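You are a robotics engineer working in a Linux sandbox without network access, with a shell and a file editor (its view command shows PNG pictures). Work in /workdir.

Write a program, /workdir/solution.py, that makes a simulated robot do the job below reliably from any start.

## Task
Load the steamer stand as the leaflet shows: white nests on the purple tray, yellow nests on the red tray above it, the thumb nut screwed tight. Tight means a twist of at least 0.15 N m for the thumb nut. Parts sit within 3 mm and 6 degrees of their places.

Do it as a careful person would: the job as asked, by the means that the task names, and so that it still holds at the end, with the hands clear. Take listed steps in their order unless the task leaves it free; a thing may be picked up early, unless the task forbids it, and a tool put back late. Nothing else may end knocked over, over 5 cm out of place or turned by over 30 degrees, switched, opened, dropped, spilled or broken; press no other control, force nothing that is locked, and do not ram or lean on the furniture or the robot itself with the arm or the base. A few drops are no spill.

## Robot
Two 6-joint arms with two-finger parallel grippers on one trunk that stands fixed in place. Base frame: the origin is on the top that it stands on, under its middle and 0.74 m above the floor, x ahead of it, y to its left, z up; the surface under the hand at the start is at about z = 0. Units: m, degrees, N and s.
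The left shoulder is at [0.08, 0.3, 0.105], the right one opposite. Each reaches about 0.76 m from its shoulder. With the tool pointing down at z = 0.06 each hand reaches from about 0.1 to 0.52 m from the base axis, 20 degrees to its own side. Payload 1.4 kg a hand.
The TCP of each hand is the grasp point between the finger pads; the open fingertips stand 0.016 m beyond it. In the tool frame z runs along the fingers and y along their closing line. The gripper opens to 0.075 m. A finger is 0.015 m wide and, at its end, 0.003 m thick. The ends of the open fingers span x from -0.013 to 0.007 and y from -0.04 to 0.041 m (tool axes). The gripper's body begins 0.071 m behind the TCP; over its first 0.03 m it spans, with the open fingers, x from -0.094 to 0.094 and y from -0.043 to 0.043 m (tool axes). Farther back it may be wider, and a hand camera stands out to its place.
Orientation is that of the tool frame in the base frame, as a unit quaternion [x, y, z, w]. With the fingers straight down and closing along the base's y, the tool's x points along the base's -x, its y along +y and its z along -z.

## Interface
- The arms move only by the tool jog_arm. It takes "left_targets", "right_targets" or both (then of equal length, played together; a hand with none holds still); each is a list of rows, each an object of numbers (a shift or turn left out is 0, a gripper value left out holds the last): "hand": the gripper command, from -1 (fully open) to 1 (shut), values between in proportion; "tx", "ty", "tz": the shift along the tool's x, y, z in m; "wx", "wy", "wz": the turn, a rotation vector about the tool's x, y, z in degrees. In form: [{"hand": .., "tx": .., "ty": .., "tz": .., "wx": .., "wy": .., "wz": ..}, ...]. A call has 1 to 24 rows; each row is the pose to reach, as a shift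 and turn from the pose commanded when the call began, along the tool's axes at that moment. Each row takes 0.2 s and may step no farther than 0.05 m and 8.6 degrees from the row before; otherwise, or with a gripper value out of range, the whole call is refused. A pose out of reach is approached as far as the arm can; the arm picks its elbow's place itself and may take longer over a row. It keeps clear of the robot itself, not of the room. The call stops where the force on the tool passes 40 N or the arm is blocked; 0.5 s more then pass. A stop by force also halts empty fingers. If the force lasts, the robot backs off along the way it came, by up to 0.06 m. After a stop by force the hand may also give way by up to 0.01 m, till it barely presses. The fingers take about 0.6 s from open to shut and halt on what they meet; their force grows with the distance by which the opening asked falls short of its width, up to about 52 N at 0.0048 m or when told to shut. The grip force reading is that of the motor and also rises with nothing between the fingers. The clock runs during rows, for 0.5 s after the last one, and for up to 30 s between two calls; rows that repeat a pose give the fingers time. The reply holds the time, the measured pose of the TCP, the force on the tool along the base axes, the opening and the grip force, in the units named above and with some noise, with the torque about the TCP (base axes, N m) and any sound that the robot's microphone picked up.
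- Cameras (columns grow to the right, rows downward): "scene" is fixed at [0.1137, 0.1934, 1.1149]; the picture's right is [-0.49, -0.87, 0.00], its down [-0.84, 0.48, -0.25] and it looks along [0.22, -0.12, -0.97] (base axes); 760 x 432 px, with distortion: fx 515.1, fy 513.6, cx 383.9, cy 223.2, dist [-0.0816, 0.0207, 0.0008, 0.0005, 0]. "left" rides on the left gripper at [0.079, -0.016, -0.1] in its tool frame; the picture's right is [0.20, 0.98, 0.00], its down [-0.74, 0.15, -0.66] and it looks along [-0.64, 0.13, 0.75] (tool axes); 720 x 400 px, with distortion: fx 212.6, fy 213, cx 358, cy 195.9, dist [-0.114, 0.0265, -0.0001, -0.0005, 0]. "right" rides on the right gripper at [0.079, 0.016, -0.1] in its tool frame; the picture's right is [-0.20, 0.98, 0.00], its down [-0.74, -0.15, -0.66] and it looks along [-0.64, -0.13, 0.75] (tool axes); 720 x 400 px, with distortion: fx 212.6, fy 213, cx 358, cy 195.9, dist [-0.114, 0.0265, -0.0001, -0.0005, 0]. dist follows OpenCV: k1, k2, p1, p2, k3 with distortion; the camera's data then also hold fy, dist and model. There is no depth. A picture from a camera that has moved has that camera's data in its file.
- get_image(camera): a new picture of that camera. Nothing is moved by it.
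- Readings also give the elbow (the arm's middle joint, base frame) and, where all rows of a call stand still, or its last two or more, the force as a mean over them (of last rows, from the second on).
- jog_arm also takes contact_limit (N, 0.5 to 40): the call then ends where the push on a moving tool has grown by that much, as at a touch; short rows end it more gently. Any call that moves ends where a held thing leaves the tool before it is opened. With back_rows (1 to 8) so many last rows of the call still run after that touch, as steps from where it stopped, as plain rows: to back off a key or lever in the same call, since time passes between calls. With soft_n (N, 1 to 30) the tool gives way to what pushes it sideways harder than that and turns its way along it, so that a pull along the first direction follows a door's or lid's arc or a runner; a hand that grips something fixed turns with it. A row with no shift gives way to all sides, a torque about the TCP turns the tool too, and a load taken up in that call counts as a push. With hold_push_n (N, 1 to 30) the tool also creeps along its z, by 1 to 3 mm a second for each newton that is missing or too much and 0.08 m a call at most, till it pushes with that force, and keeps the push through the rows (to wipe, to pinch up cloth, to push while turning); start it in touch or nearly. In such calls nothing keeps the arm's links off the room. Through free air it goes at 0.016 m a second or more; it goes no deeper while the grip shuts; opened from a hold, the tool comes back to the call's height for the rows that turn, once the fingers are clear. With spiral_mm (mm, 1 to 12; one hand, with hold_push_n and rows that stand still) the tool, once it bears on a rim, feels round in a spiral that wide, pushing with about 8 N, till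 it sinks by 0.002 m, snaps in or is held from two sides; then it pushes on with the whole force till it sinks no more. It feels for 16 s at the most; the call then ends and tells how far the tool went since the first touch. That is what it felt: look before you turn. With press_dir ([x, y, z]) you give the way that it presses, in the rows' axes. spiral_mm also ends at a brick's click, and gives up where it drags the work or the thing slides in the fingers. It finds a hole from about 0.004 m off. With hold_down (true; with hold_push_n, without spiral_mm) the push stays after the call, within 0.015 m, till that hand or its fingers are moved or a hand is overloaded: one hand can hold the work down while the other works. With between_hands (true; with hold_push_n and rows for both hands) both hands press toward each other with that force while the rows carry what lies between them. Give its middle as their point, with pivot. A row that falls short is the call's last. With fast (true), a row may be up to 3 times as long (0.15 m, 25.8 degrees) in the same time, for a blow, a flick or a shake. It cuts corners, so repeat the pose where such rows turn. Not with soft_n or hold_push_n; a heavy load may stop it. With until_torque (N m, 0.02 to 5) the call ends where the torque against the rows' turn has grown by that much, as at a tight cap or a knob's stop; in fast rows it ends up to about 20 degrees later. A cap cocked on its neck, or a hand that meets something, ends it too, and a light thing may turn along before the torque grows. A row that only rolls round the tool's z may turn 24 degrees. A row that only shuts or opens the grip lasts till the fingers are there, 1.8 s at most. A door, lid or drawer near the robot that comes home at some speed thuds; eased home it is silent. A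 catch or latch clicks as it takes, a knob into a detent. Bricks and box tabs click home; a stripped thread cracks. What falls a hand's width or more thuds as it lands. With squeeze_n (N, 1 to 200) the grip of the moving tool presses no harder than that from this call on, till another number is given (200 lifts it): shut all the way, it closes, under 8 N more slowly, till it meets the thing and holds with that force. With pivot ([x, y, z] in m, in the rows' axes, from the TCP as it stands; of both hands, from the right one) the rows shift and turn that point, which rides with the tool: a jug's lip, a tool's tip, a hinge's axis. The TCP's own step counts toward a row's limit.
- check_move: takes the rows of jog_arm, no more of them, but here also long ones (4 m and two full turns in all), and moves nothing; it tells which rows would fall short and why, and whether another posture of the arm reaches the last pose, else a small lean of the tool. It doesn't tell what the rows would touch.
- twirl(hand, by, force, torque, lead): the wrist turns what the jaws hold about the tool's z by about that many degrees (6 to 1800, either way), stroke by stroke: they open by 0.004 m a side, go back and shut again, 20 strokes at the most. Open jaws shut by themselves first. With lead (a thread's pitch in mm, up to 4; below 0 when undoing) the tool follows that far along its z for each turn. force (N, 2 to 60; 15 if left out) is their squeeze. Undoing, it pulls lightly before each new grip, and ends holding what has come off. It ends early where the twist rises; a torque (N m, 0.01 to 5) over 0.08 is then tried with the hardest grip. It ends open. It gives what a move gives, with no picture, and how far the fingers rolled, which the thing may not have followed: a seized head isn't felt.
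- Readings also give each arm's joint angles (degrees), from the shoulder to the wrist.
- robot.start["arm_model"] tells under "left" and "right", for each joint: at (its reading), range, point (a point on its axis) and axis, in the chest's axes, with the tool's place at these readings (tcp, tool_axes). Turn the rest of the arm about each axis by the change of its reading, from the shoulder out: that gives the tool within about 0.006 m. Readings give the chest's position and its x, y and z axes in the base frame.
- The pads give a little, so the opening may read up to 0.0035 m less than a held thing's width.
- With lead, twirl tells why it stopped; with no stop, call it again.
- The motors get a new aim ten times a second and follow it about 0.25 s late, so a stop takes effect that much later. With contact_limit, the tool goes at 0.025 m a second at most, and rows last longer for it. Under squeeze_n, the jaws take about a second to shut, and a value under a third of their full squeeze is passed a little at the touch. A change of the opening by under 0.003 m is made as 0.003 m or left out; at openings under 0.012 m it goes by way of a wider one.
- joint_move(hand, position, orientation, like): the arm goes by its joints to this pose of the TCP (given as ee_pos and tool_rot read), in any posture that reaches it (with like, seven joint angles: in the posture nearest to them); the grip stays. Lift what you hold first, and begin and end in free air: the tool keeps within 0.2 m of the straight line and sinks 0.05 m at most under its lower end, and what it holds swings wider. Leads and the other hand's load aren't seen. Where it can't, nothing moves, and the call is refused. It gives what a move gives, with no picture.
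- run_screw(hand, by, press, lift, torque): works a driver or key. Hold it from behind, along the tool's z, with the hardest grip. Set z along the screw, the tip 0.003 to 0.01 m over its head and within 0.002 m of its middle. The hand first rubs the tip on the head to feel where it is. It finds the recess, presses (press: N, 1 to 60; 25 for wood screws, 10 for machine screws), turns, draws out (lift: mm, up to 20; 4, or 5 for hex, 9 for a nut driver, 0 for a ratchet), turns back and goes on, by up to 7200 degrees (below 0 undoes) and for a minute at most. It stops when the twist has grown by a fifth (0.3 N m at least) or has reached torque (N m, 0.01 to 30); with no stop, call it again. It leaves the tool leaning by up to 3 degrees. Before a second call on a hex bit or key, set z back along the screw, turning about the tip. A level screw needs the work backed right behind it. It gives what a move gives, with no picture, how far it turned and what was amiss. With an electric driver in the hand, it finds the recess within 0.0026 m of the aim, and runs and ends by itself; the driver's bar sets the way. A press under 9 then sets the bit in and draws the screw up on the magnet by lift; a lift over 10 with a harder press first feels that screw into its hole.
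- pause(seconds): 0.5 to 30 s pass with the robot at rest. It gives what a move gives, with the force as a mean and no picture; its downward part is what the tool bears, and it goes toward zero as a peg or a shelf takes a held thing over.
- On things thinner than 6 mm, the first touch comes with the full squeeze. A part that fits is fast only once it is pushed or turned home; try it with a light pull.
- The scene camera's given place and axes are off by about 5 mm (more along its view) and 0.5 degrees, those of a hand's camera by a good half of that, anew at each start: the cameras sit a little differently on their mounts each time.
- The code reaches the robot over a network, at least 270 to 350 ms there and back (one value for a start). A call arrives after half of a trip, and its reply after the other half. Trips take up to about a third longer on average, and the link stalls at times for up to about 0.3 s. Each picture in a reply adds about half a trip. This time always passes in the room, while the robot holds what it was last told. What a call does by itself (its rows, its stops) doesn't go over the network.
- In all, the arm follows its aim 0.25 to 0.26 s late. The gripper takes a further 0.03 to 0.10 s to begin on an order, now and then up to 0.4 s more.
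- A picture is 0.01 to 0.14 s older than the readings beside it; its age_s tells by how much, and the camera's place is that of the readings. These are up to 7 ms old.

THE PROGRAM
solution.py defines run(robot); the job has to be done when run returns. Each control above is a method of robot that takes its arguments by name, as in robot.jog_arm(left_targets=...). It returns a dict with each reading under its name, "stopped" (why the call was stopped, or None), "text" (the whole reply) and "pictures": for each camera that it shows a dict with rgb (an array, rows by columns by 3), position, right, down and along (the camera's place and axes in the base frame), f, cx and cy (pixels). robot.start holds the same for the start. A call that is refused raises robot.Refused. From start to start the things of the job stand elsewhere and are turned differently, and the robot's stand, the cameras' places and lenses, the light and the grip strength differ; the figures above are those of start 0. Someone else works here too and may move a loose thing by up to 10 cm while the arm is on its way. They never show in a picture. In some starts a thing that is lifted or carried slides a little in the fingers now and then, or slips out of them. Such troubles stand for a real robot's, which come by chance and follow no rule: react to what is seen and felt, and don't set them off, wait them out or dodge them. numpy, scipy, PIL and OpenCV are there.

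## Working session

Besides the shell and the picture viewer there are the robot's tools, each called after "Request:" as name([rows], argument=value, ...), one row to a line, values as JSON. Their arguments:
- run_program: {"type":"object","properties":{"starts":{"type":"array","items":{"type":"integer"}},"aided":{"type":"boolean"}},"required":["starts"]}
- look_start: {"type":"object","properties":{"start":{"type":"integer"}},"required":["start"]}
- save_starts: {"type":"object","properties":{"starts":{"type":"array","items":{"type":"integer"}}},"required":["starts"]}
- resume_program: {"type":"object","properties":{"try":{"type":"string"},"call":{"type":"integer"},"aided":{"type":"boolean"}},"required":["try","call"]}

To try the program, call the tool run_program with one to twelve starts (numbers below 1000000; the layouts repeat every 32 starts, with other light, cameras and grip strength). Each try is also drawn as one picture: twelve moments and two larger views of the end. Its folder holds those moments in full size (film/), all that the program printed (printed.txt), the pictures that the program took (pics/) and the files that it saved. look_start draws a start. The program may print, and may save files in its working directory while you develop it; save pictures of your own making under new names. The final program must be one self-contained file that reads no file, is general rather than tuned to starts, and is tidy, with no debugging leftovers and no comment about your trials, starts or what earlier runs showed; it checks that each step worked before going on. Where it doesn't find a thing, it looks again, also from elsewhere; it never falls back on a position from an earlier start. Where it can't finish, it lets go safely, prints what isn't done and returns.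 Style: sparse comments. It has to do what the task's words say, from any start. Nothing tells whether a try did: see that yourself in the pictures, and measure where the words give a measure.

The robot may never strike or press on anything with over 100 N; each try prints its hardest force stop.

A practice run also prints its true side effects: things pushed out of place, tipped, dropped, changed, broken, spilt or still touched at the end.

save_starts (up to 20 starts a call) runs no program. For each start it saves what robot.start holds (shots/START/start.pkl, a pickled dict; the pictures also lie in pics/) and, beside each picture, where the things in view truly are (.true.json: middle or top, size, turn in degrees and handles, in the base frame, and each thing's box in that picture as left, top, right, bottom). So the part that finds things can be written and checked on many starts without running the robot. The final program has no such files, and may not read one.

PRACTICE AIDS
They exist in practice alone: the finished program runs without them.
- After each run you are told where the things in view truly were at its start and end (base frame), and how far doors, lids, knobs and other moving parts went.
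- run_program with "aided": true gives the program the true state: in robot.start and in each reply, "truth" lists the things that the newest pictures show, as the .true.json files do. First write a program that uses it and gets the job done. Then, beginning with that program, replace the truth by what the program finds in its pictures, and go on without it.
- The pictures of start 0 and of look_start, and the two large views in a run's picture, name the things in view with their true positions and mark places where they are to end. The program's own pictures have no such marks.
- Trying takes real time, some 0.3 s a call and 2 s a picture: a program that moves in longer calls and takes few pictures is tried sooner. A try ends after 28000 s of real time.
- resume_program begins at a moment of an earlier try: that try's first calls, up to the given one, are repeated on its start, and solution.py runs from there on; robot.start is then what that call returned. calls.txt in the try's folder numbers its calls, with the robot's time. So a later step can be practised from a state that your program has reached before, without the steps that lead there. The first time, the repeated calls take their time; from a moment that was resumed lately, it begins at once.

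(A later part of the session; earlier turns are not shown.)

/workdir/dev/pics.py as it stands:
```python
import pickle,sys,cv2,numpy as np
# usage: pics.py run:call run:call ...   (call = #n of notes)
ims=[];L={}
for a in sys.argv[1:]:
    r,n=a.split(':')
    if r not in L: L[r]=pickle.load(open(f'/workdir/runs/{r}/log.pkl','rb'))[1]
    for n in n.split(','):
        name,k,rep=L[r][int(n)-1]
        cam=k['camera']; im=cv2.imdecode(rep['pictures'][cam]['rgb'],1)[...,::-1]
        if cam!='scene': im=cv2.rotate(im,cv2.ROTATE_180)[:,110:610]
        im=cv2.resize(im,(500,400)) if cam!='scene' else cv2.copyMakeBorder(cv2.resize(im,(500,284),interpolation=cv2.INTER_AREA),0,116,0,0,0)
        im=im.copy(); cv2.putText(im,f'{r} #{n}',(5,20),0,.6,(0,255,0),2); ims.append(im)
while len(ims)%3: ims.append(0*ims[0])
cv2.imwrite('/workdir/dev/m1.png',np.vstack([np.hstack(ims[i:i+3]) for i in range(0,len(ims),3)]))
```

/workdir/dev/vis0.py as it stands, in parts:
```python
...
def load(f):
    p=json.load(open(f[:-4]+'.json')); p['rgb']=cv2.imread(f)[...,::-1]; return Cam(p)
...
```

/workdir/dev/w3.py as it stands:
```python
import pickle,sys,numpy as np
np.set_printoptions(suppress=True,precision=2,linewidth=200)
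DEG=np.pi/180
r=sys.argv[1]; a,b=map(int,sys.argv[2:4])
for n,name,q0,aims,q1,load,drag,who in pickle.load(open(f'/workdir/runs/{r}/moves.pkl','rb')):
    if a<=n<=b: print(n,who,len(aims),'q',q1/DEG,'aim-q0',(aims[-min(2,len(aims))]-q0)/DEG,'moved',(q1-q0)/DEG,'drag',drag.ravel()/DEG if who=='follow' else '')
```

```bash
cd /workdir && grep -v "match\|travel\|measured\|settle " runs/017_start27/notes.txt | sed 's/err \[[^]]*\]//g; s/tilt 0//g' | awk '/gap/{c++; if(c%2==0 && c<28) next} {print}' | cut -c1-700 | tail -62
```

```text
 844.5 #38 stroke 3 width 33.1 [0.07, 0.03, 0.01]
 852.4 #40 turned -130 [-0.03, -0.05, 0.05] [-0.1, 0.7, 0.1]
 862.1 #45 gap 75 90 4.09 TRUE [0.268, 0.004, 0.15]  yaw 94/170  TRUE [0.269, 0.004, 0.107]  yaw -99/170 
 865.1 #46 stroke 4 width 33.1 [-0.06, 0.0, 0.01]
 873.0 #48 turned -130 [0.03, -0.05, 0.06] [-1.6, 1.2, 0.4]
 882.5 #53 gap 81 90 3.67 TRUE [0.268, 0.004, 0.149]  yaw -37/170  TRUE [0.269, 0.004, 0.107]  yaw -99/170 
 885.6 #54 stroke 5 width 33.3 [-0.01, -0.02, -0.01]
 893.5 #56 turned -130 [-0.01, -0.02, 0.03] [-0.4, 1.0, 0.2]
 903.0 #61 gap 75 90 3.39 TRUE [0.268, 0.004, 0.149]  yaw -166/170  TRUE [0.269, 0.004, 0.107]  yaw -99/170 
 907.9 #63 stroke 6 width 33.3 [0.06, 0.03, 0.0]
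 915.7 #65 turned -130 [-0.08, -0.07, 0.01] [-2.4, 1.3, -0.3]
 925.2 #70 gap 84 90 2.95 TRUE [0.268, 0.004, 0.148]  yaw 65/170  TRUE [0.269, 0.004, 0.107]  yaw -99/170 
 928.6 #71 stroke 7 width 33.1 [0.02, 0.03, -0.05]
 936.8 #73 turned -130 [0.0, -0.1, 0.0] [1.1, -0.4, 0.7]
 946.2 #78 gap 81 90 2.25 TRUE [0.268, 0.004, 0.148]  yaw -65/170  TRUE [0.269, 0.004, 0.107]  yaw -99/170 
 949.2 #79 stroke 8 width 32.9 [0.03, 0.02, 0.02]
 957.1 #81 turned -130 [-0.09, -0.08, 0.0] [-2.9, 1.7, -0.6]
 966.6 #86 gap 77 90 2.19 TRUE [0.268, 0.004, 0.147]  yaw 165/170  TRUE [0.269, 0.004, 0.107]  yaw -99/170 
 969.7 #87 stroke 9 width 32.9 [0.0, 0.0, 0.04]
 977.7 #89 turned -130 [-0.04, -0.1, 0.02] [-0.5, -0.3, -0.4]
 987.2 #94 gap 82 90 1.11 TRUE [0.268, 0.004, 0.147]  yaw 35/170  TRUE [0.269, 0.004, 0.107]  yaw -99/170 
 990.4 #95 stroke 10 width 32.9 [-0.02, -0.01, 0.0]
 998.3 #97 turned -130 [-0.14, -0.15, 0.04] [-3.2, 2.7, -0.4]
1007.8 #102 gap 80 90 0.80 TRUE [0.268, 0.004, 0.147]  yaw -94/170  TRUE [0.269, 0.004, 0.107]  yaw -99/170 
1010.9 #103 stroke 11 width 32.9 [0.05, 0.0, -0.01]
1019.1 #105 turned -130 [-0.06, -0.08, 0.05] [-1.8, 1.5, -0.1]
1028.7 #110 gap 79 90 0.29 TRUE [0.268, 0.004, 0.146]  yaw 136/170  TRUE [0.269, 0.004, 0.107]  yaw -99/170 
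1031.9 #111 stroke 12 width 33.1 [-0.09, -0.03, -0.01]
1040.6 #113 turned -130 [-0.03, -0.03, 0.03] [-1.2, 1.6, -0.3]
1050.1 #118 gap 82 90 -0.21 TRUE [0.268, 0.004, 0.146]  yaw 6/170  TRUE [0.269, 0.004, 0.107]  yaw -99/170 
1053.1 #119 stroke 13 width 33.3 [-0.09, -0.06, -0.01]
1061.4 #121 turned -130 [-0.05, -0.06, 0.01] [-2.8, 2.2, 1.0]
1062.6 #123 gap 69 79 0.06 TRUE [0.268, 0.004, 0.145]  yaw -124/170  TRUE [0.269, 0.004, 0.107]  yaw -99/170 
1071.0 #126 gap 82 90 -0.45 TRUE [0.268, 0.004, 0.145]  yaw -124/170  TRUE [0.269, 0.004, 0.107]  yaw -99/170 
1074.0 #127 stroke 14 width 33.3 [-0.03, -0.03, 0.02]
1083.1 #129 turned -130 [-0.14, -0.12, -0.02] [-2.7, 2.9, -0.4]
1084.3 #131 gap 69 77 -0.19 TRUE [0.268, 0.004, 0.145]  yaw 106/170  TRUE [0.269, 0.004, 0.107]  yaw -99/170 
1092.7 #134 gap 84 90 -0.96 TRUE [0.268, 0.004, 0.145]  yaw 106/170  TRUE [0.269, 0.004, 0.107]  yaw -99/170 
1095.7 #135 stroke 15 width 33.3 [-0.05, -0.03, 0.02]
1104.4 #137 turned -130 [-0.19, -0.14, 0.0] [-0.2, 0.0, 0.3]
1105.6 #139 gap 64 77 -0.91 TRUE [0.268, 0.004, 0.144]  yaw -23/170  TRUE [0.269, 0.004, 0.107]  yaw -99/170 
1113.9 #142 gap 78 90 -1.19 TRUE [0.268, 0.004, 0.144]  yaw -23/170  TRUE [0.269, 0.004, 0.107]  yaw -99/170 
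1116.9 #143 stroke 16 width 33.1 [-0.15, -0.06, -0.02]
left_ee_pos: [0.2705, 0.0176, 0.1564]
left_tool_rot: [0.725, 0.667, -0.151, 0.088]
left_ft_force: [0.7, -0.2, 0.2]
left_moment: [-0.01, -0.07, -0.24]
left_width: 0.0329
left_grip_force: 12.2
left_joint angles: [50.1, 14.7, 0.0, 80.1, 74.0, 73.2, -42.9]
left_elbow: [0.116, 0.233, 0.36]
right_ee_pos: [0.046, -0.5289, 0.2737]
right_tool_rot: [0.697, 0.655, -0.224, 0.188]
right_ft_force: [0.2, 0.2, -0.1]
right_moment: [-0.01, -0.02, 0.02]
right_width: 0.0749
right_grip_force: 0.0
right_joint angles: [-91.5, -20.9, 0.0, 89.4, 77.6, 93.0, 1.1]
right_elbow: [0.062, -0.2261, 0.3521]
left joi
1125.5 #145 turned -111 [-0.01, -0.07, -0.24] [0.7, -0.2, 0.2]
1125.5 #146 gap 56 71 -1.15 TRUE [0.268, 0.004, 0.144]  yaw -126/170  TRUE [0.269, 0.004, 0.107]  yaw -99/170 
```

```bash
cd /workdir && grep -A1 "  ! \|STOP" runs/017_start27/notes.txt | cut -c1-400 | head; python - <<'EOF'
import pickle
L=pickle.load(open('runs/017_start27/log.pkl','rb'))[1]
r=L[144][2]; print(r['text'][-700:]); print([t for t in L[-1][2]['truth'] if 'nut' in t['name']])
EOF
cat runs/017_start27/printed.txt | head -5; python dev/w3.py 017_start27 135 145 | cut -c1-170; python dev/pics.py 017_start27:45,139,142
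```

```text
1125.5 #145   ! jog_arm {'stopped': 'stopped in row 9 (left hand): the torque grew by the amount asked; the commanded pose is now the measured one', 'stopped in row 9 (left hand)': 'the torque grew by the amount asked; the commanded pose is now the measured one'}
1125.5 #145 STOP the left arm stopped: stopped in row 9 (left hand): the torque grew by the amount asked; the commanded pose is now the measured one t: 1125.5
left_ee_pos: [0.2705, 0.0176, 0.1564]
idth: 0.0329
left_grip_force: 12.2
left_joint angles: [50.1, 14.7, 0.0, 80.1, 74.0, 73.2, -42.9]
left_elbow: [0.116, 0.233, 0.36]
right_ee_pos: [0.046, -0.5289, 0.2737]
right_tool_rot: [0.697, 0.655, -0.224, 0.188]
right_ft_force: [0.2, 0.2, -0.1]
right_moment: [-0.01, -0.02, 0.02]
right_width: 0.0749
right_grip_force: 0.0
right_joint angles: [-91.5, -20.9, 0.0, 89.4, 77.6, 93.0, 1.1]
right_elbow: [0.062, -0.2261, 0.3521]
left joints allow a turn about the tool's z of: [70.0, -170.0]
chest position: [0.0002, 0.0, 0.1051]
chest axes: [[1.0, 0.0, 0.0], [0.0, 1.0, 0.0], [0.0, 0.0, 1.0]]
stopped in row 9 (left hand): the torque grew by the amount asked; the commanded pose is now the measured one
[{'name': 'thumb nut', 'centre': [0.268, 0.004, 0.144], 'size': [0.034, 0.034, 0.024], 'yaw': -126.0, 'tilt': 0, 'foot_top_z': [0.132, 0.156]}]
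135 grip 1 q [ 54.84  17.5   75.73  80.55 107.06  69.26] aim-q0 [ 0.1  -0.01 -0.15 -0.23  0.14  0.2 ] moved [-0.05 -0.08  0.16 -0.55 -0.17 -0.04] drag 
136 follow 16 q [52.29 12.04 83.56 66.98 87.89  2.59] aim-q0 [ -3.21  -6.39   8.77 -14.48 -20.01 -67.48] moved [ -2.55  -5.47   7.83 -13.56 -19.17 -66.67] drag [-0.02  0.
137 follow 15 q [ 49.88  18.34  74.85  82.14  69.97 -63.18] aim-q0 [ -2.94   7.56  -9.57  15.85 -18.43 -66.42] moved [ -2.41   6.31  -8.71  15.16 -17.91 -65.77] drag [-0.
138 grip 1 q [ 49.76  18.39  74.76  82.2   69.95 -63.23] aim-q0 [-0.01  0.15 -0.16  0.13  0.24  0.09] moved [-0.11  0.05 -0.09  0.06 -0.02 -0.05] drag 
140 follow 15 q [52.35 11.73 84.12 66.55 88.9   4.37] aim-q0 [  3.06  -7.59   9.77 -16.25  19.59  68.27] moved [  2.53  -6.46   9.15 -15.57  19.01  67.47] drag [-0.02  0.
141 follow 15 q [ 55.03  17.53  75.85  80.79 107.41  69.39] aim-q0 [ 3.16  6.91 -9.2  14.72 19.22 65.88] moved [ 2.68  5.8  -8.27 14.24 18.51 65.02] drag [-0.02  0.02 -0.
143 grip 1 q [ 54.87  17.58  75.74  80.59 107.14  69.44] aim-q0 [ 0.05 -0.02 -0.08 -0.23  0.04  0.12] moved [-0.07  0.01  0.04 -0.33 -0.2   0.04] drag 
144 follow 16 q [52.41 11.81 84.03 66.56 88.16  2.88] aim-q0 [ -3.19  -6.61   9.02 -14.78 -19.94 -67.5 ] moved [ -2.47  -5.77   8.29 -14.02 -18.98 -66.56] drag [-0.02  0.
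145 follow 15 q [ 50.21  14.63  80.16  73.91  73.24 -42.9 ] aim-q0 [ -3.05   7.67  -9.76  15.98 -18.67 -66.55] moved [ -2.2    2.82  -3.87   7.34 -14.91 -45.78] drag [-0.
```

View /workdir/dev/m1.png

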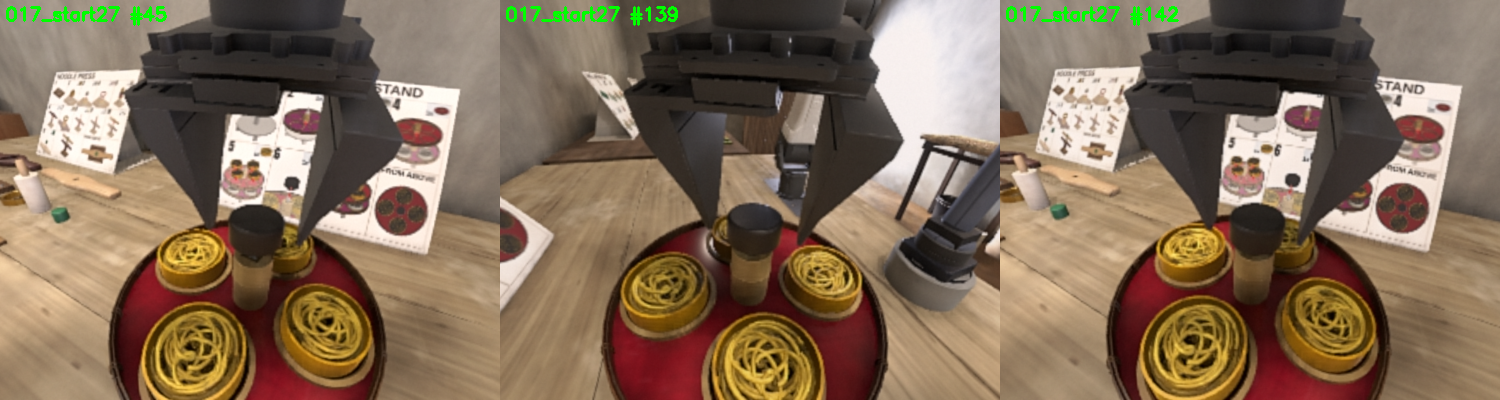

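```bash
cd /workdir && wc -l src/*.py && cat src/a_geo.py src/b_arm.py
```

```text
  118 src/a_geo.py
  274 src/b_arm.py
  270 src/c_see.py
   95 src/d_map.py
  208 src/e_room.py
  253 src/f_eyes.py
  125 src/g_plan.py
  262 src/h_hands.py
   99 src/i_nut.py
  114 src/j_job.py
 1818 total
"""Load the steamer stand: purple tray, white nests, red tray, yellow nests, thumb nut.

The arms' readings are only roughly true, so the program keeps a model of their errors and
fits it, together with the places of the parts, to everything that the cameras measure.
"""
import itertools

import cv2
import numpy as np
from scipy.optimize import linear_sum_assignment
from scipy.spatial.transform import Rotation

DEG = np.pi / 180
UP = np.array([0., 0., 1.])

# Sizes of the parts, in m. Each part's frame lies in the middle of its underside.
TRAY_R, TRAY_H, RIM_Z, FLOOR_R, FLOOR_Z, HUB_R = .098, .05, .0135, .094, .005, .0135
POCKET_AT, RING_IN, RING_OUT, RING_Z = .058, .029, .0338, .0088
DISC_R, DISC_Z, POST_HALF, POST_Z, STUD_R, STUD_Z = .08, .032, .006, .1245, .004, .148
NEST_R, NEST_H = .028, .018
NUT_R, NUT_H, THREAD_Z = .017, .024, .139
WIDE_OPEN = .075
NAMES = {'stand': 'stand', 'purple': 'purple tray', 'white': 'white nest', 'red': 'red tray',
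         'yellow': 'yellow nest', 'nut': 'thumb nut'}


class Trouble(Exception):
    """A step did not work; it may be tried again."""


class OutOfReach(Trouble):
    """An arm cannot get to a pose."""


# ---------------------------------------------------------------- geometry

def norm(v):
    return np.linalg.norm(v, axis=-1)


def unit(v):
    return v / (norm(v)[..., None] + 1e-12)


def vec(*parts):
    return np.stack(np.broadcast_arrays(*parts), -1).astype(float)


def polar(angle):
    return vec(np.cos(angle), np.sin(angle), 0)


def wrap(angle, period=2 * np.pi):
    return (angle + period / 2) % period - period / 2


def motion(shift, turn=(0., 0., 0.)):
    """4 x 4 poses from shifts and rotation vectors."""
    shift, turn = np.broadcast_arrays(np.asarray(shift, float), np.asarray(turn, float))
    T = np.tile(np.eye(4), shift.shape[:-1] + (1, 1))
    T[..., :3, :3] = Rotation.from_rotvec(turn.reshape(-1, 3).copy()).as_matrix().reshape(shift.shape + (3,))
    T[..., :3, 3] = shift
    return T


def twist(T):
    """Shift and rotation vector of poses that turn by well under half a turn."""
    sine = vec(T[..., 2, 1] - T[..., 1, 2], T[..., 0, 2] - T[..., 2, 0], T[..., 1, 0] - T[..., 0, 1]) / 2
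    angle = np.arctan2(norm(sine), (T[..., 0, 0] + T[..., 1, 1] + T[..., 2, 2] - 1) / 2)
    return np.concatenate([T[..., :3, 3], unit(sine) * angle[..., None]], -1)


def inverse(T):
    out = T.copy()
    out[..., :3, :3] = np.swapaxes(T[..., :3, :3], -1, -2)
    out[..., :3, 3:] = -out[..., :3, :3] @ T[..., :3, 3:]
    return out


def apply(T, points):
    return points @ np.swapaxes(T[..., :3, :3], -1, -2) + (T[..., None, :3, 3] if T.ndim > 2 else T[:3, 3])


def from_axes(place, axes):
    return motion(place, Rotation.from_matrix(np.array(axes, float).T).as_rotvec())


def upright(place, yaw=0.):
    return motion(place, vec(0, 0, yaw))


def yaw_of(T):
    return np.arctan2(T[..., 1, 0], T[..., 0, 0])


def heading_of(tool):
    return np.arctan2(-tool[..., 0, 1], tool[..., 1, 1])


def bearing_of(v):
    return np.arctan2(v[..., 1], v[..., 0])


def lean_of(T):
    return np.arccos(np.clip(T[..., 2, 2], -1, 1))


def tool_pose(place, heading, tilt):
    """Fingers down, tilted toward `heading` about their level closing line; the camera trails."""
    return upright(place, heading) @ motion(np.zeros(3), vec(0, np.pi - np.asarray(tilt), 0))


def raised(T, height):
    return motion(vec(0, 0, height)) @ T


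def grid(*axes):
    return [a.ravel() for a in np.meshgrid(*axes, indexing='ij')]


# ---------------------------------------------------------------- arms

JOINTS = [0, 1, 3, 4, 5, 6]
# Spread of an arm's errors: joint offsets, sag of four joints, base pose, camera mount.
ARM_SPREAD = np.r_[[2.5 * DEG] * 6, .015, .015, .15, .15, [.007] * 3, [.8 * DEG] * 3, [.003] * 3, [.3 * DEG] * 3]
SCENE_SPREAD = np.r_[.005, .005, .012, [.5 * DEG] * 3]
# How far friction makes each joint trail its aim, more per kg m that it bears, and how far a tray weighs it down.
LAG, LAG_GROWTH = np.array([.5, .38, .95, .38, .68, .65]) * DEG, np.array([0, .8, 0, 3.9, 17, 0]) * DEG
DROOP, TRAY_DROOP = np.array([0, .12, .08, .1, 0, 0]) * DEG, np.array([0, .2, .15, .4, 0, 0]) * DEG


def hand_spheres(width, side):
    """Spheres (x, y, z, radius) that fill the hand, in the tool frame."""
    out = []
    for z in (.014, .009, .003, -.004, -.012, -.021, -.031, -.042, -.053):
        r = np.interp(z, [-.05, -.03, .016], [.012, .007, .0015])
        back = np.interp(z, [-.061, -.05, -.034, -.014, .016], [-.094, -.065, -.045, -.024, -.006])
        for x in np.linspace(back + r, .006 - r, 2 + int((.006 - back - 2 * r) / max(.007, 1.3 * r))):
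            out += [(x, s * (width / 2 + r), z, r) for s in (-1, 1)]
    half = max(.032, width / 2 + .016)
    out += [(x, y, -.075, .013) for x in np.linspace(-.082, -.005, 6) for y in np.linspace(-half, half, 7)]
    out += [(-.044, 0, z, .033) for z in (-.1, -.125, -.15, -.175)] + [(-.08, 0, -.1, .018)]
    out += [(x, -.013 * side, -.105, .007) for x in np.linspace(-.01, .055, 7)]
    return np.array(out + [(.079, -.016 * side, -.1, .023)])


class Arm:
    """One arm: kinematics with and without its errors, and moves that allow for joint friction."""

    def __init__(self, robot, name):
        start, model = robot.start, robot.start['arm_model'][name]
        self.robot, self.name, self.side = robot, name, 1 if name == 'left' else -1
        self.at = np.array(model['at'])[JOINTS] * DEG
        self.low, self.high = np.array(model['range'])[JOINTS].T * DEG
        self.points = np.array(model['point'])[JOINTS] + start['chest position']
        self.axes = unit(np.array(model['axis'])[JOINTS])
        self.screws = np.zeros((6, 4, 4))
        self.screws[:, :3, :3] = np.cross(np.eye(3), self.axes[:, None])
        self.screws[:, :3, 3] = np.cross(self.points, self.axes)
        self.flange = from_axes(np.add(model['tcp'], start['chest position']), model['tool_axes'])
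        self.mount = inverse(self.flange) @ camera_pose(start['pictures'][name])
        self.base = self.points[0] * [1, 1, 0]
        self.errors = np.zeros(len(ARM_SPREAD))
        self.drag = np.zeros((2, 6))
        self.q, self.aim, self.adrift = self.at.copy(), self.at.copy(), True
        self.width, self.reply, self.load, self.hold = start[name + '_width'], start, None, None

    def burden(self, q):
        """The arm's weight as a torque on each joint, in kg m."""
        at, along = self.joints(self.links(q))
        masses = np.stack([at[..., 1:3, :].mean(-2), at[..., 2:4, :].mean(-2), at[..., 4, :], at[..., 5, :]], -2)
        levers = masses[..., None, :, :] - at[..., None, :]
        borne = np.triu(np.ones((6, 4)), -1) * [1.5, 1, .9, .7]
        return (np.cross((levers * borne[..., None]).sum(-2), -UP) * along).sum(-1)

    def links(self, q, errors=None):
        if errors is not None:
            q = q + errors[..., :6] + self.burden(q) * (errors[..., 6:10] @ np.eye(4, 6, 1))
            T = motion(self.points[0] + errors[..., 10:13], errors[..., 13:16]) @ motion(-self.points[0])
        else:
            T = np.eye(4)
        out = []
        for i, screw in enumerate(self.screws):
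            angle = (q[..., i] - self.at[i])[..., None, None]
            T = T @ (np.eye(4) + np.sin(angle) * screw + (1 - np.cos(angle)) * (screw @ screw))
            out.append(T)
        return np.stack(out, -3)

    def joints(self, links):
        turn = links[..., :3, :3]
        return (turn @ self.points[..., None])[..., 0] + links[..., :3, 3], (turn @ self.axes[..., None])[..., 0]

    def read_pose(self, q):
        return self.links(q)[..., 5, :, :] @ self.flange

    def tool(self, q=None):
        return self.links(self.q if q is None else q, self.errors)[..., 5, :, :] @ self.flange

    def eye(self, q, errors=None):
        errors = self.errors if errors is None else errors
        return self.links(q, errors)[..., 5, :, :] @ self.flange @ self.lens(errors)

    def lens(self, errors=None):
        errors = self.errors if errors is None else errors
        return motion(errors[..., 16:19]) @ self.mount @ motion(np.zeros(3), errors[..., 19:])

    def jacobian(self, links, point):
        at, along = self.joints(links)
        return np.swapaxes(np.concatenate([np.cross(along, point[..., None, :] - at), along], -1), -1, -2)

    def solve(self, goal, q=None, true=True, margin=3 * DEG):
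        """Joint readings at which the tool is at `goal`, and whether there are any."""
        low, high = self.low + margin, self.high - margin
        low[2] += 3 * margin
        if q is None:
            bearing = bearing_of(goal[..., :3, 3] - self.base)
            roll = wrap(heading_of(goal) - bearing)
            q = vec(bearing * np.sign(self.axes[0, 2]), .3, 1.4, 1, np.pi / 2, roll * np.sign(self.axes[5, 2]))
        q = np.clip(np.broadcast_to(q, goal.shape[:-2] + (6,)), low, high)
        for _ in range(16):
            links = self.links(q, self.errors if true else None)
            T = links[..., 5, :, :] @ self.flange
            miss = np.concatenate([(goal - T)[..., :3, 3], twist(goal @ inverse(T))[..., 3:]], -1)
            if np.abs(miss).max() < 1e-5:
                break
            J = self.jacobian(links, T[..., :3, 3])
            Jt = np.swapaxes(J, -1, -2)
            step = np.linalg.solve(Jt @ J + 1e-4 * np.eye(6), Jt @ miss[..., None])[..., 0]
            q = np.clip(q + step / np.maximum(1, np.abs(step).max(-1, keepdims=True) / .5), low, high)
        return q, np.abs(miss).max(-1) < 5e-4

    def spheres(self, q, width=None, load=None):
        """Centres and radii of spheres round the hand, its load and the arm."""
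        links = self.links(q, self.errors)
        hand = hand_spheres(self.width if width is None else width, self.side)
        if load is not None:
            hand = np.vstack([hand, load])
        at, _ = self.joints(links)
        share = np.linspace(0, 1, 7)[:, None]
        limbs = [at[..., i:i + 1, :] * (1 - share) + at[..., i + 1:i + 2, :] * share for i in (2, 1)]
        centres = [apply(links[..., 5, :, :] @ self.flange, hand[:, :3]), at[..., 4:5, :]] + limbs
        return np.concatenate(centres, -2), np.r_[hand[:, 3], [.04] * 15]

    def call(self, control, **arguments):
        try:
            reply = self.reply = getattr(self.robot, control)(**arguments)
        except self.robot.Refused as refusal:
            raise Trouble(f'the {self.name} arm refused: {refusal}') from None
        read = motion(reply[self.name + '_ee_pos'], Rotation.from_quat(reply[self.name + '_tool_rot']).as_rotvec())
        self.q = self.solve(read, np.array(reply[self.name + '_joint angles'])[JOINTS] * DEG, False, -DEG)[0]
        self.width = reply[self.name + '_width']
        return reply

    def find_aim(self):
        """Rows count from the commanded pose, which only a joint move sets outright."""
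        self.aim = np.clip(self.q, self.low + DEG, self.high - DEG)
        T = self.read_pose(self.aim)
        self.call('joint_move', hand=self.name, position=T[:3, 3].tolist(),
                  orientation=Rotation.from_matrix(T[:3, :3]).as_quat().tolist())
        self.adrift = False

    def send(self, aims, width=None, **options):
        chain = np.vstack([self.aim, np.clip(aims, self.low + .3 * DEG, self.high - .3 * DEG)])
        counts = 1 + (self.lengths(chain) / .049).astype(int)
        aims = np.vstack([np.linspace(a, b, n + 1)[1:] for a, b, n in zip(chain, chain[1:], counts)])
        hand = {} if width is None else {'hand': float(np.clip(1 - 2 * width / WIDE_OPEN, -1, 1))}
        for batch in np.split(aims, range(24, len(aims), 24)):
            T = inverse(self.read_pose(self.aim)) @ self.read_pose(batch)
            steps = np.c_[T[:, :3, 3], Rotation.from_matrix(T[:, :3, :3]).as_rotvec(degrees=True)]
            rows = [dict(zip(('tx', 'ty', 'tz', 'wx', 'wy', 'wz'), step.tolist()), **hand) for step in steps]
            before = self.q.copy()  #D
            reply = self.call('jog_arm', **{self.name + '_targets': rows}, **options)
            DEV['moves'].append((len(DEV['log']), self.name, before, batch, self.q.copy(), self.load and self.load.kind, self.drag.copy(), sys._getframe(1).f_code.co_name))  #D
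            self.aim = batch[-1]
            why = reply['stopped'] or next((key for key in reply if 'out of reach' in key), None)
            if why:
                self.aim, self.adrift = self.q.copy(), True
                raise Trouble(f'the {self.name} arm stopped: {why}')

    def ahead(self, q, way=0):
        """The aim that keeps the joints going that way (1 or -1) at q; with 0, friction alone holds them."""
        droop = DROOP + TRAY_DROOP * bool(self.load and self.load.is_tray)
        lag = LAG + LAG_GROWTH * np.abs(self.burden(q)) + self.drag.mean(0)
        return q - droop + (self.drag[0] - self.drag[1]) / 2 + way * lag

    def learn_drag(self, goal, way, rate):
        miss = np.clip((goal - self.q) * way, -.4 * DEG, .4 * DEG)
        self.drag = np.clip(self.drag + rate * miss * np.array([way > .9, way < -.9]), -.6 * DEG, .8 * DEG)

    def follow(self, path, speed, width=None, free=True, **options):
        """Run along closely spaced joint values, at no more than `speed` (m/s, at each of them)."""
        steps = self.lengths(path) + 1e-6
        speed = np.broadcast_to(speed, len(path))
        run = np.r_[0, np.cumsum(steps)]
        bound = np.r_[.02, speed[1:-1], .02] ** 2
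        pace = np.sqrt((bound + .6 * np.abs(run - run[:, None])).min(1))
        times = np.r_[0, np.cumsum(2 * steps / (pace[1:] + pace[:-1]))]
        if times[-1] > 4.2 and len(path) > 2:
            half = int(np.clip(np.searchsorted(times, times[-1] / 2), 1, len(path) - 2))
            self.follow(path[:half + 1], speed[:half + 1], width, False, **options)
            return self.follow(path[half:], speed[half:], width, free, **options)
        count = min(21, int(np.ceil(times[-1] / .2)))
        ticks = np.linspace(0, times[-1], count + 1)
        Q = np.stack([np.interp(ticks, times, column) for column in path.T], 1)
        rate = np.diff(Q, axis=0)
        ways = np.clip(np.cumsum(rate[:1], 0) / (.1 * DEG), -1, 1)
        for change in rate[1:]:
            ways = np.vstack([ways, np.clip(ways[-1] + change / (.1 * DEG), -1, 1)])
        lead = np.vstack([rate[1:], np.zeros(6)]) * [0, 0, 0, 1, 1, 1]
        aims = self.ahead(Q[1:], ways) + lead
        self.send(np.vstack([aims, aims[-1], self.ahead(Q[-1])]), width, **options)
        if free:
            self.learn_drag(Q[-1], ways[-1] * (np.abs(rate[-3:].sum(0)) > .3 * DEG), .2)

    def lengths(self, path):
        T = self.read_pose(path)
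        step = twist(inverse(T[..., :-1, :, :]) @ T[..., 1:, :, :])
        joints = np.abs(np.diff(path, axis=-2)).max(-1)
        return np.maximum(norm(step[..., :3]), np.maximum(.36 * norm(step[..., 3:]), .25 * joints))

    def line(self, goal, count=None):
        """Joint values along the straight way from here to a pose."""
        here = self.tool()
        turn = twist(inverse(here) @ goal)[3:]
        share = np.linspace(0, 1, count or 3 + int(norm((goal - here)[:3, 3]) / .004 + norm(turn) / DEG))[:, None]
        T = motion(share * (goal - here)[:3, 3]) @ here @ motion(np.zeros(3), share * turn)
        path, reached = self.solve(T, self.q, margin=.5 * DEG)
        if not reached[2:].all():
            raise OutOfReach(f'the {self.name} arm cannot reach there')
        return path

    def glide(self, goal, speed=.05, width=None, free=True):
        self.follow(self.line(goal), speed, width, free)

    def nudge(self, change):
        way, goal = np.sign(change), self.q + change
        self.send([self.ahead(goal, way)] * 3 + [self.ahead(goal)])
        self.learn_drag(goal, way, .5)

    def lowered(self, q, point, height):
        """q with the shoulder alone turned until `point` of the tool is at that height."""
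        q = q.copy()
        for _ in range(3):
            links = self.links(q, self.errors)
            place = apply(links[5] @ self.flange, point)
            q[1] += (height - place[2]) / self.jacobian(links, place)[2, 1]
        return q

    def glide_shoulder(self, angle):
        """Turn the shoulder alone, slowly, while friction holds the other joints."""
        way = np.sign(angle - self.q[1]) * np.eye(6)[1]
        path = np.linspace(self.q, self.q + way * abs(angle - self.q[1]), 7)[1:]
        self.send([*self.ahead(path, way), self.ahead(path[-1], way), self.ahead(path[-1])])

    def hover(self, goal, lift):
        """Go to where the shoulder alone will lower the tool by `lift` to the goal."""
        q = self.solve(goal, self.q, margin=DEG)[0]
        self.glide(self.tool(self.lowered(q, np.zeros(3), goal[2, 3] + lift)))

    def settle(self, goal, point, within, hovering=False, tries=6):
        """Bring `point` of the tool to where it is at `goal`, within (across, height, angle).

        The large joints move in jerks, so the wrist takes up what they leave. When hovering, the
        hand stays up, at a spot from which the shoulder alone will lower it to the goal.
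        """
        target = apply(goal, point)
        scale = 1 / np.repeat(within, [2, 1, 3])
        for _ in range(tries):
            q = self.lowered(self.q, point, target[2]) if hovering else self.q
            links = self.links(q, self.errors)
            T = links[5] @ self.flange
            miss = np.r_[target - apply(T, point), twist(goal @ inverse(T))[3:]] * scale
            note('   settle', miss)  #D
            if max(norm(miss[:2]), abs(miss[2]), norm(miss[3:])) < 1:
                return
            J = self.jacobian(links, apply(T, point)) * scale[:, None]
            jerk = np.array([.15, 0 if hovering else .15, .25, .1, .1, .1]) * DEG * norm(J.T) + .1
            options = []
            for chosen in map(np.array, itertools.product([False, True], repeat=6)):
                change = np.zeros(6)
                change[chosen] = np.linalg.lstsq(J[:, chosen], miss, rcond=None)[0]
                options.append((np.sum((miss - J @ change) ** 2) + np.sum(jerk[chosen] ** 2), change))
            change = min(options, key=lambda option: option[0])[1] * [1, not hovering, 1, 1, 1, 1]
            if not change.any():
                return
            self.nudge(change / max(1, np.abs(change).max() / (3 * DEG)))

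    def rest(self):
        self.send([self.ahead(self.q)])

    def grip(self, width, squeeze=None):
        self.send([self.aim], width, **({} if squeeze is None else {'squeeze_n': squeeze}))
```

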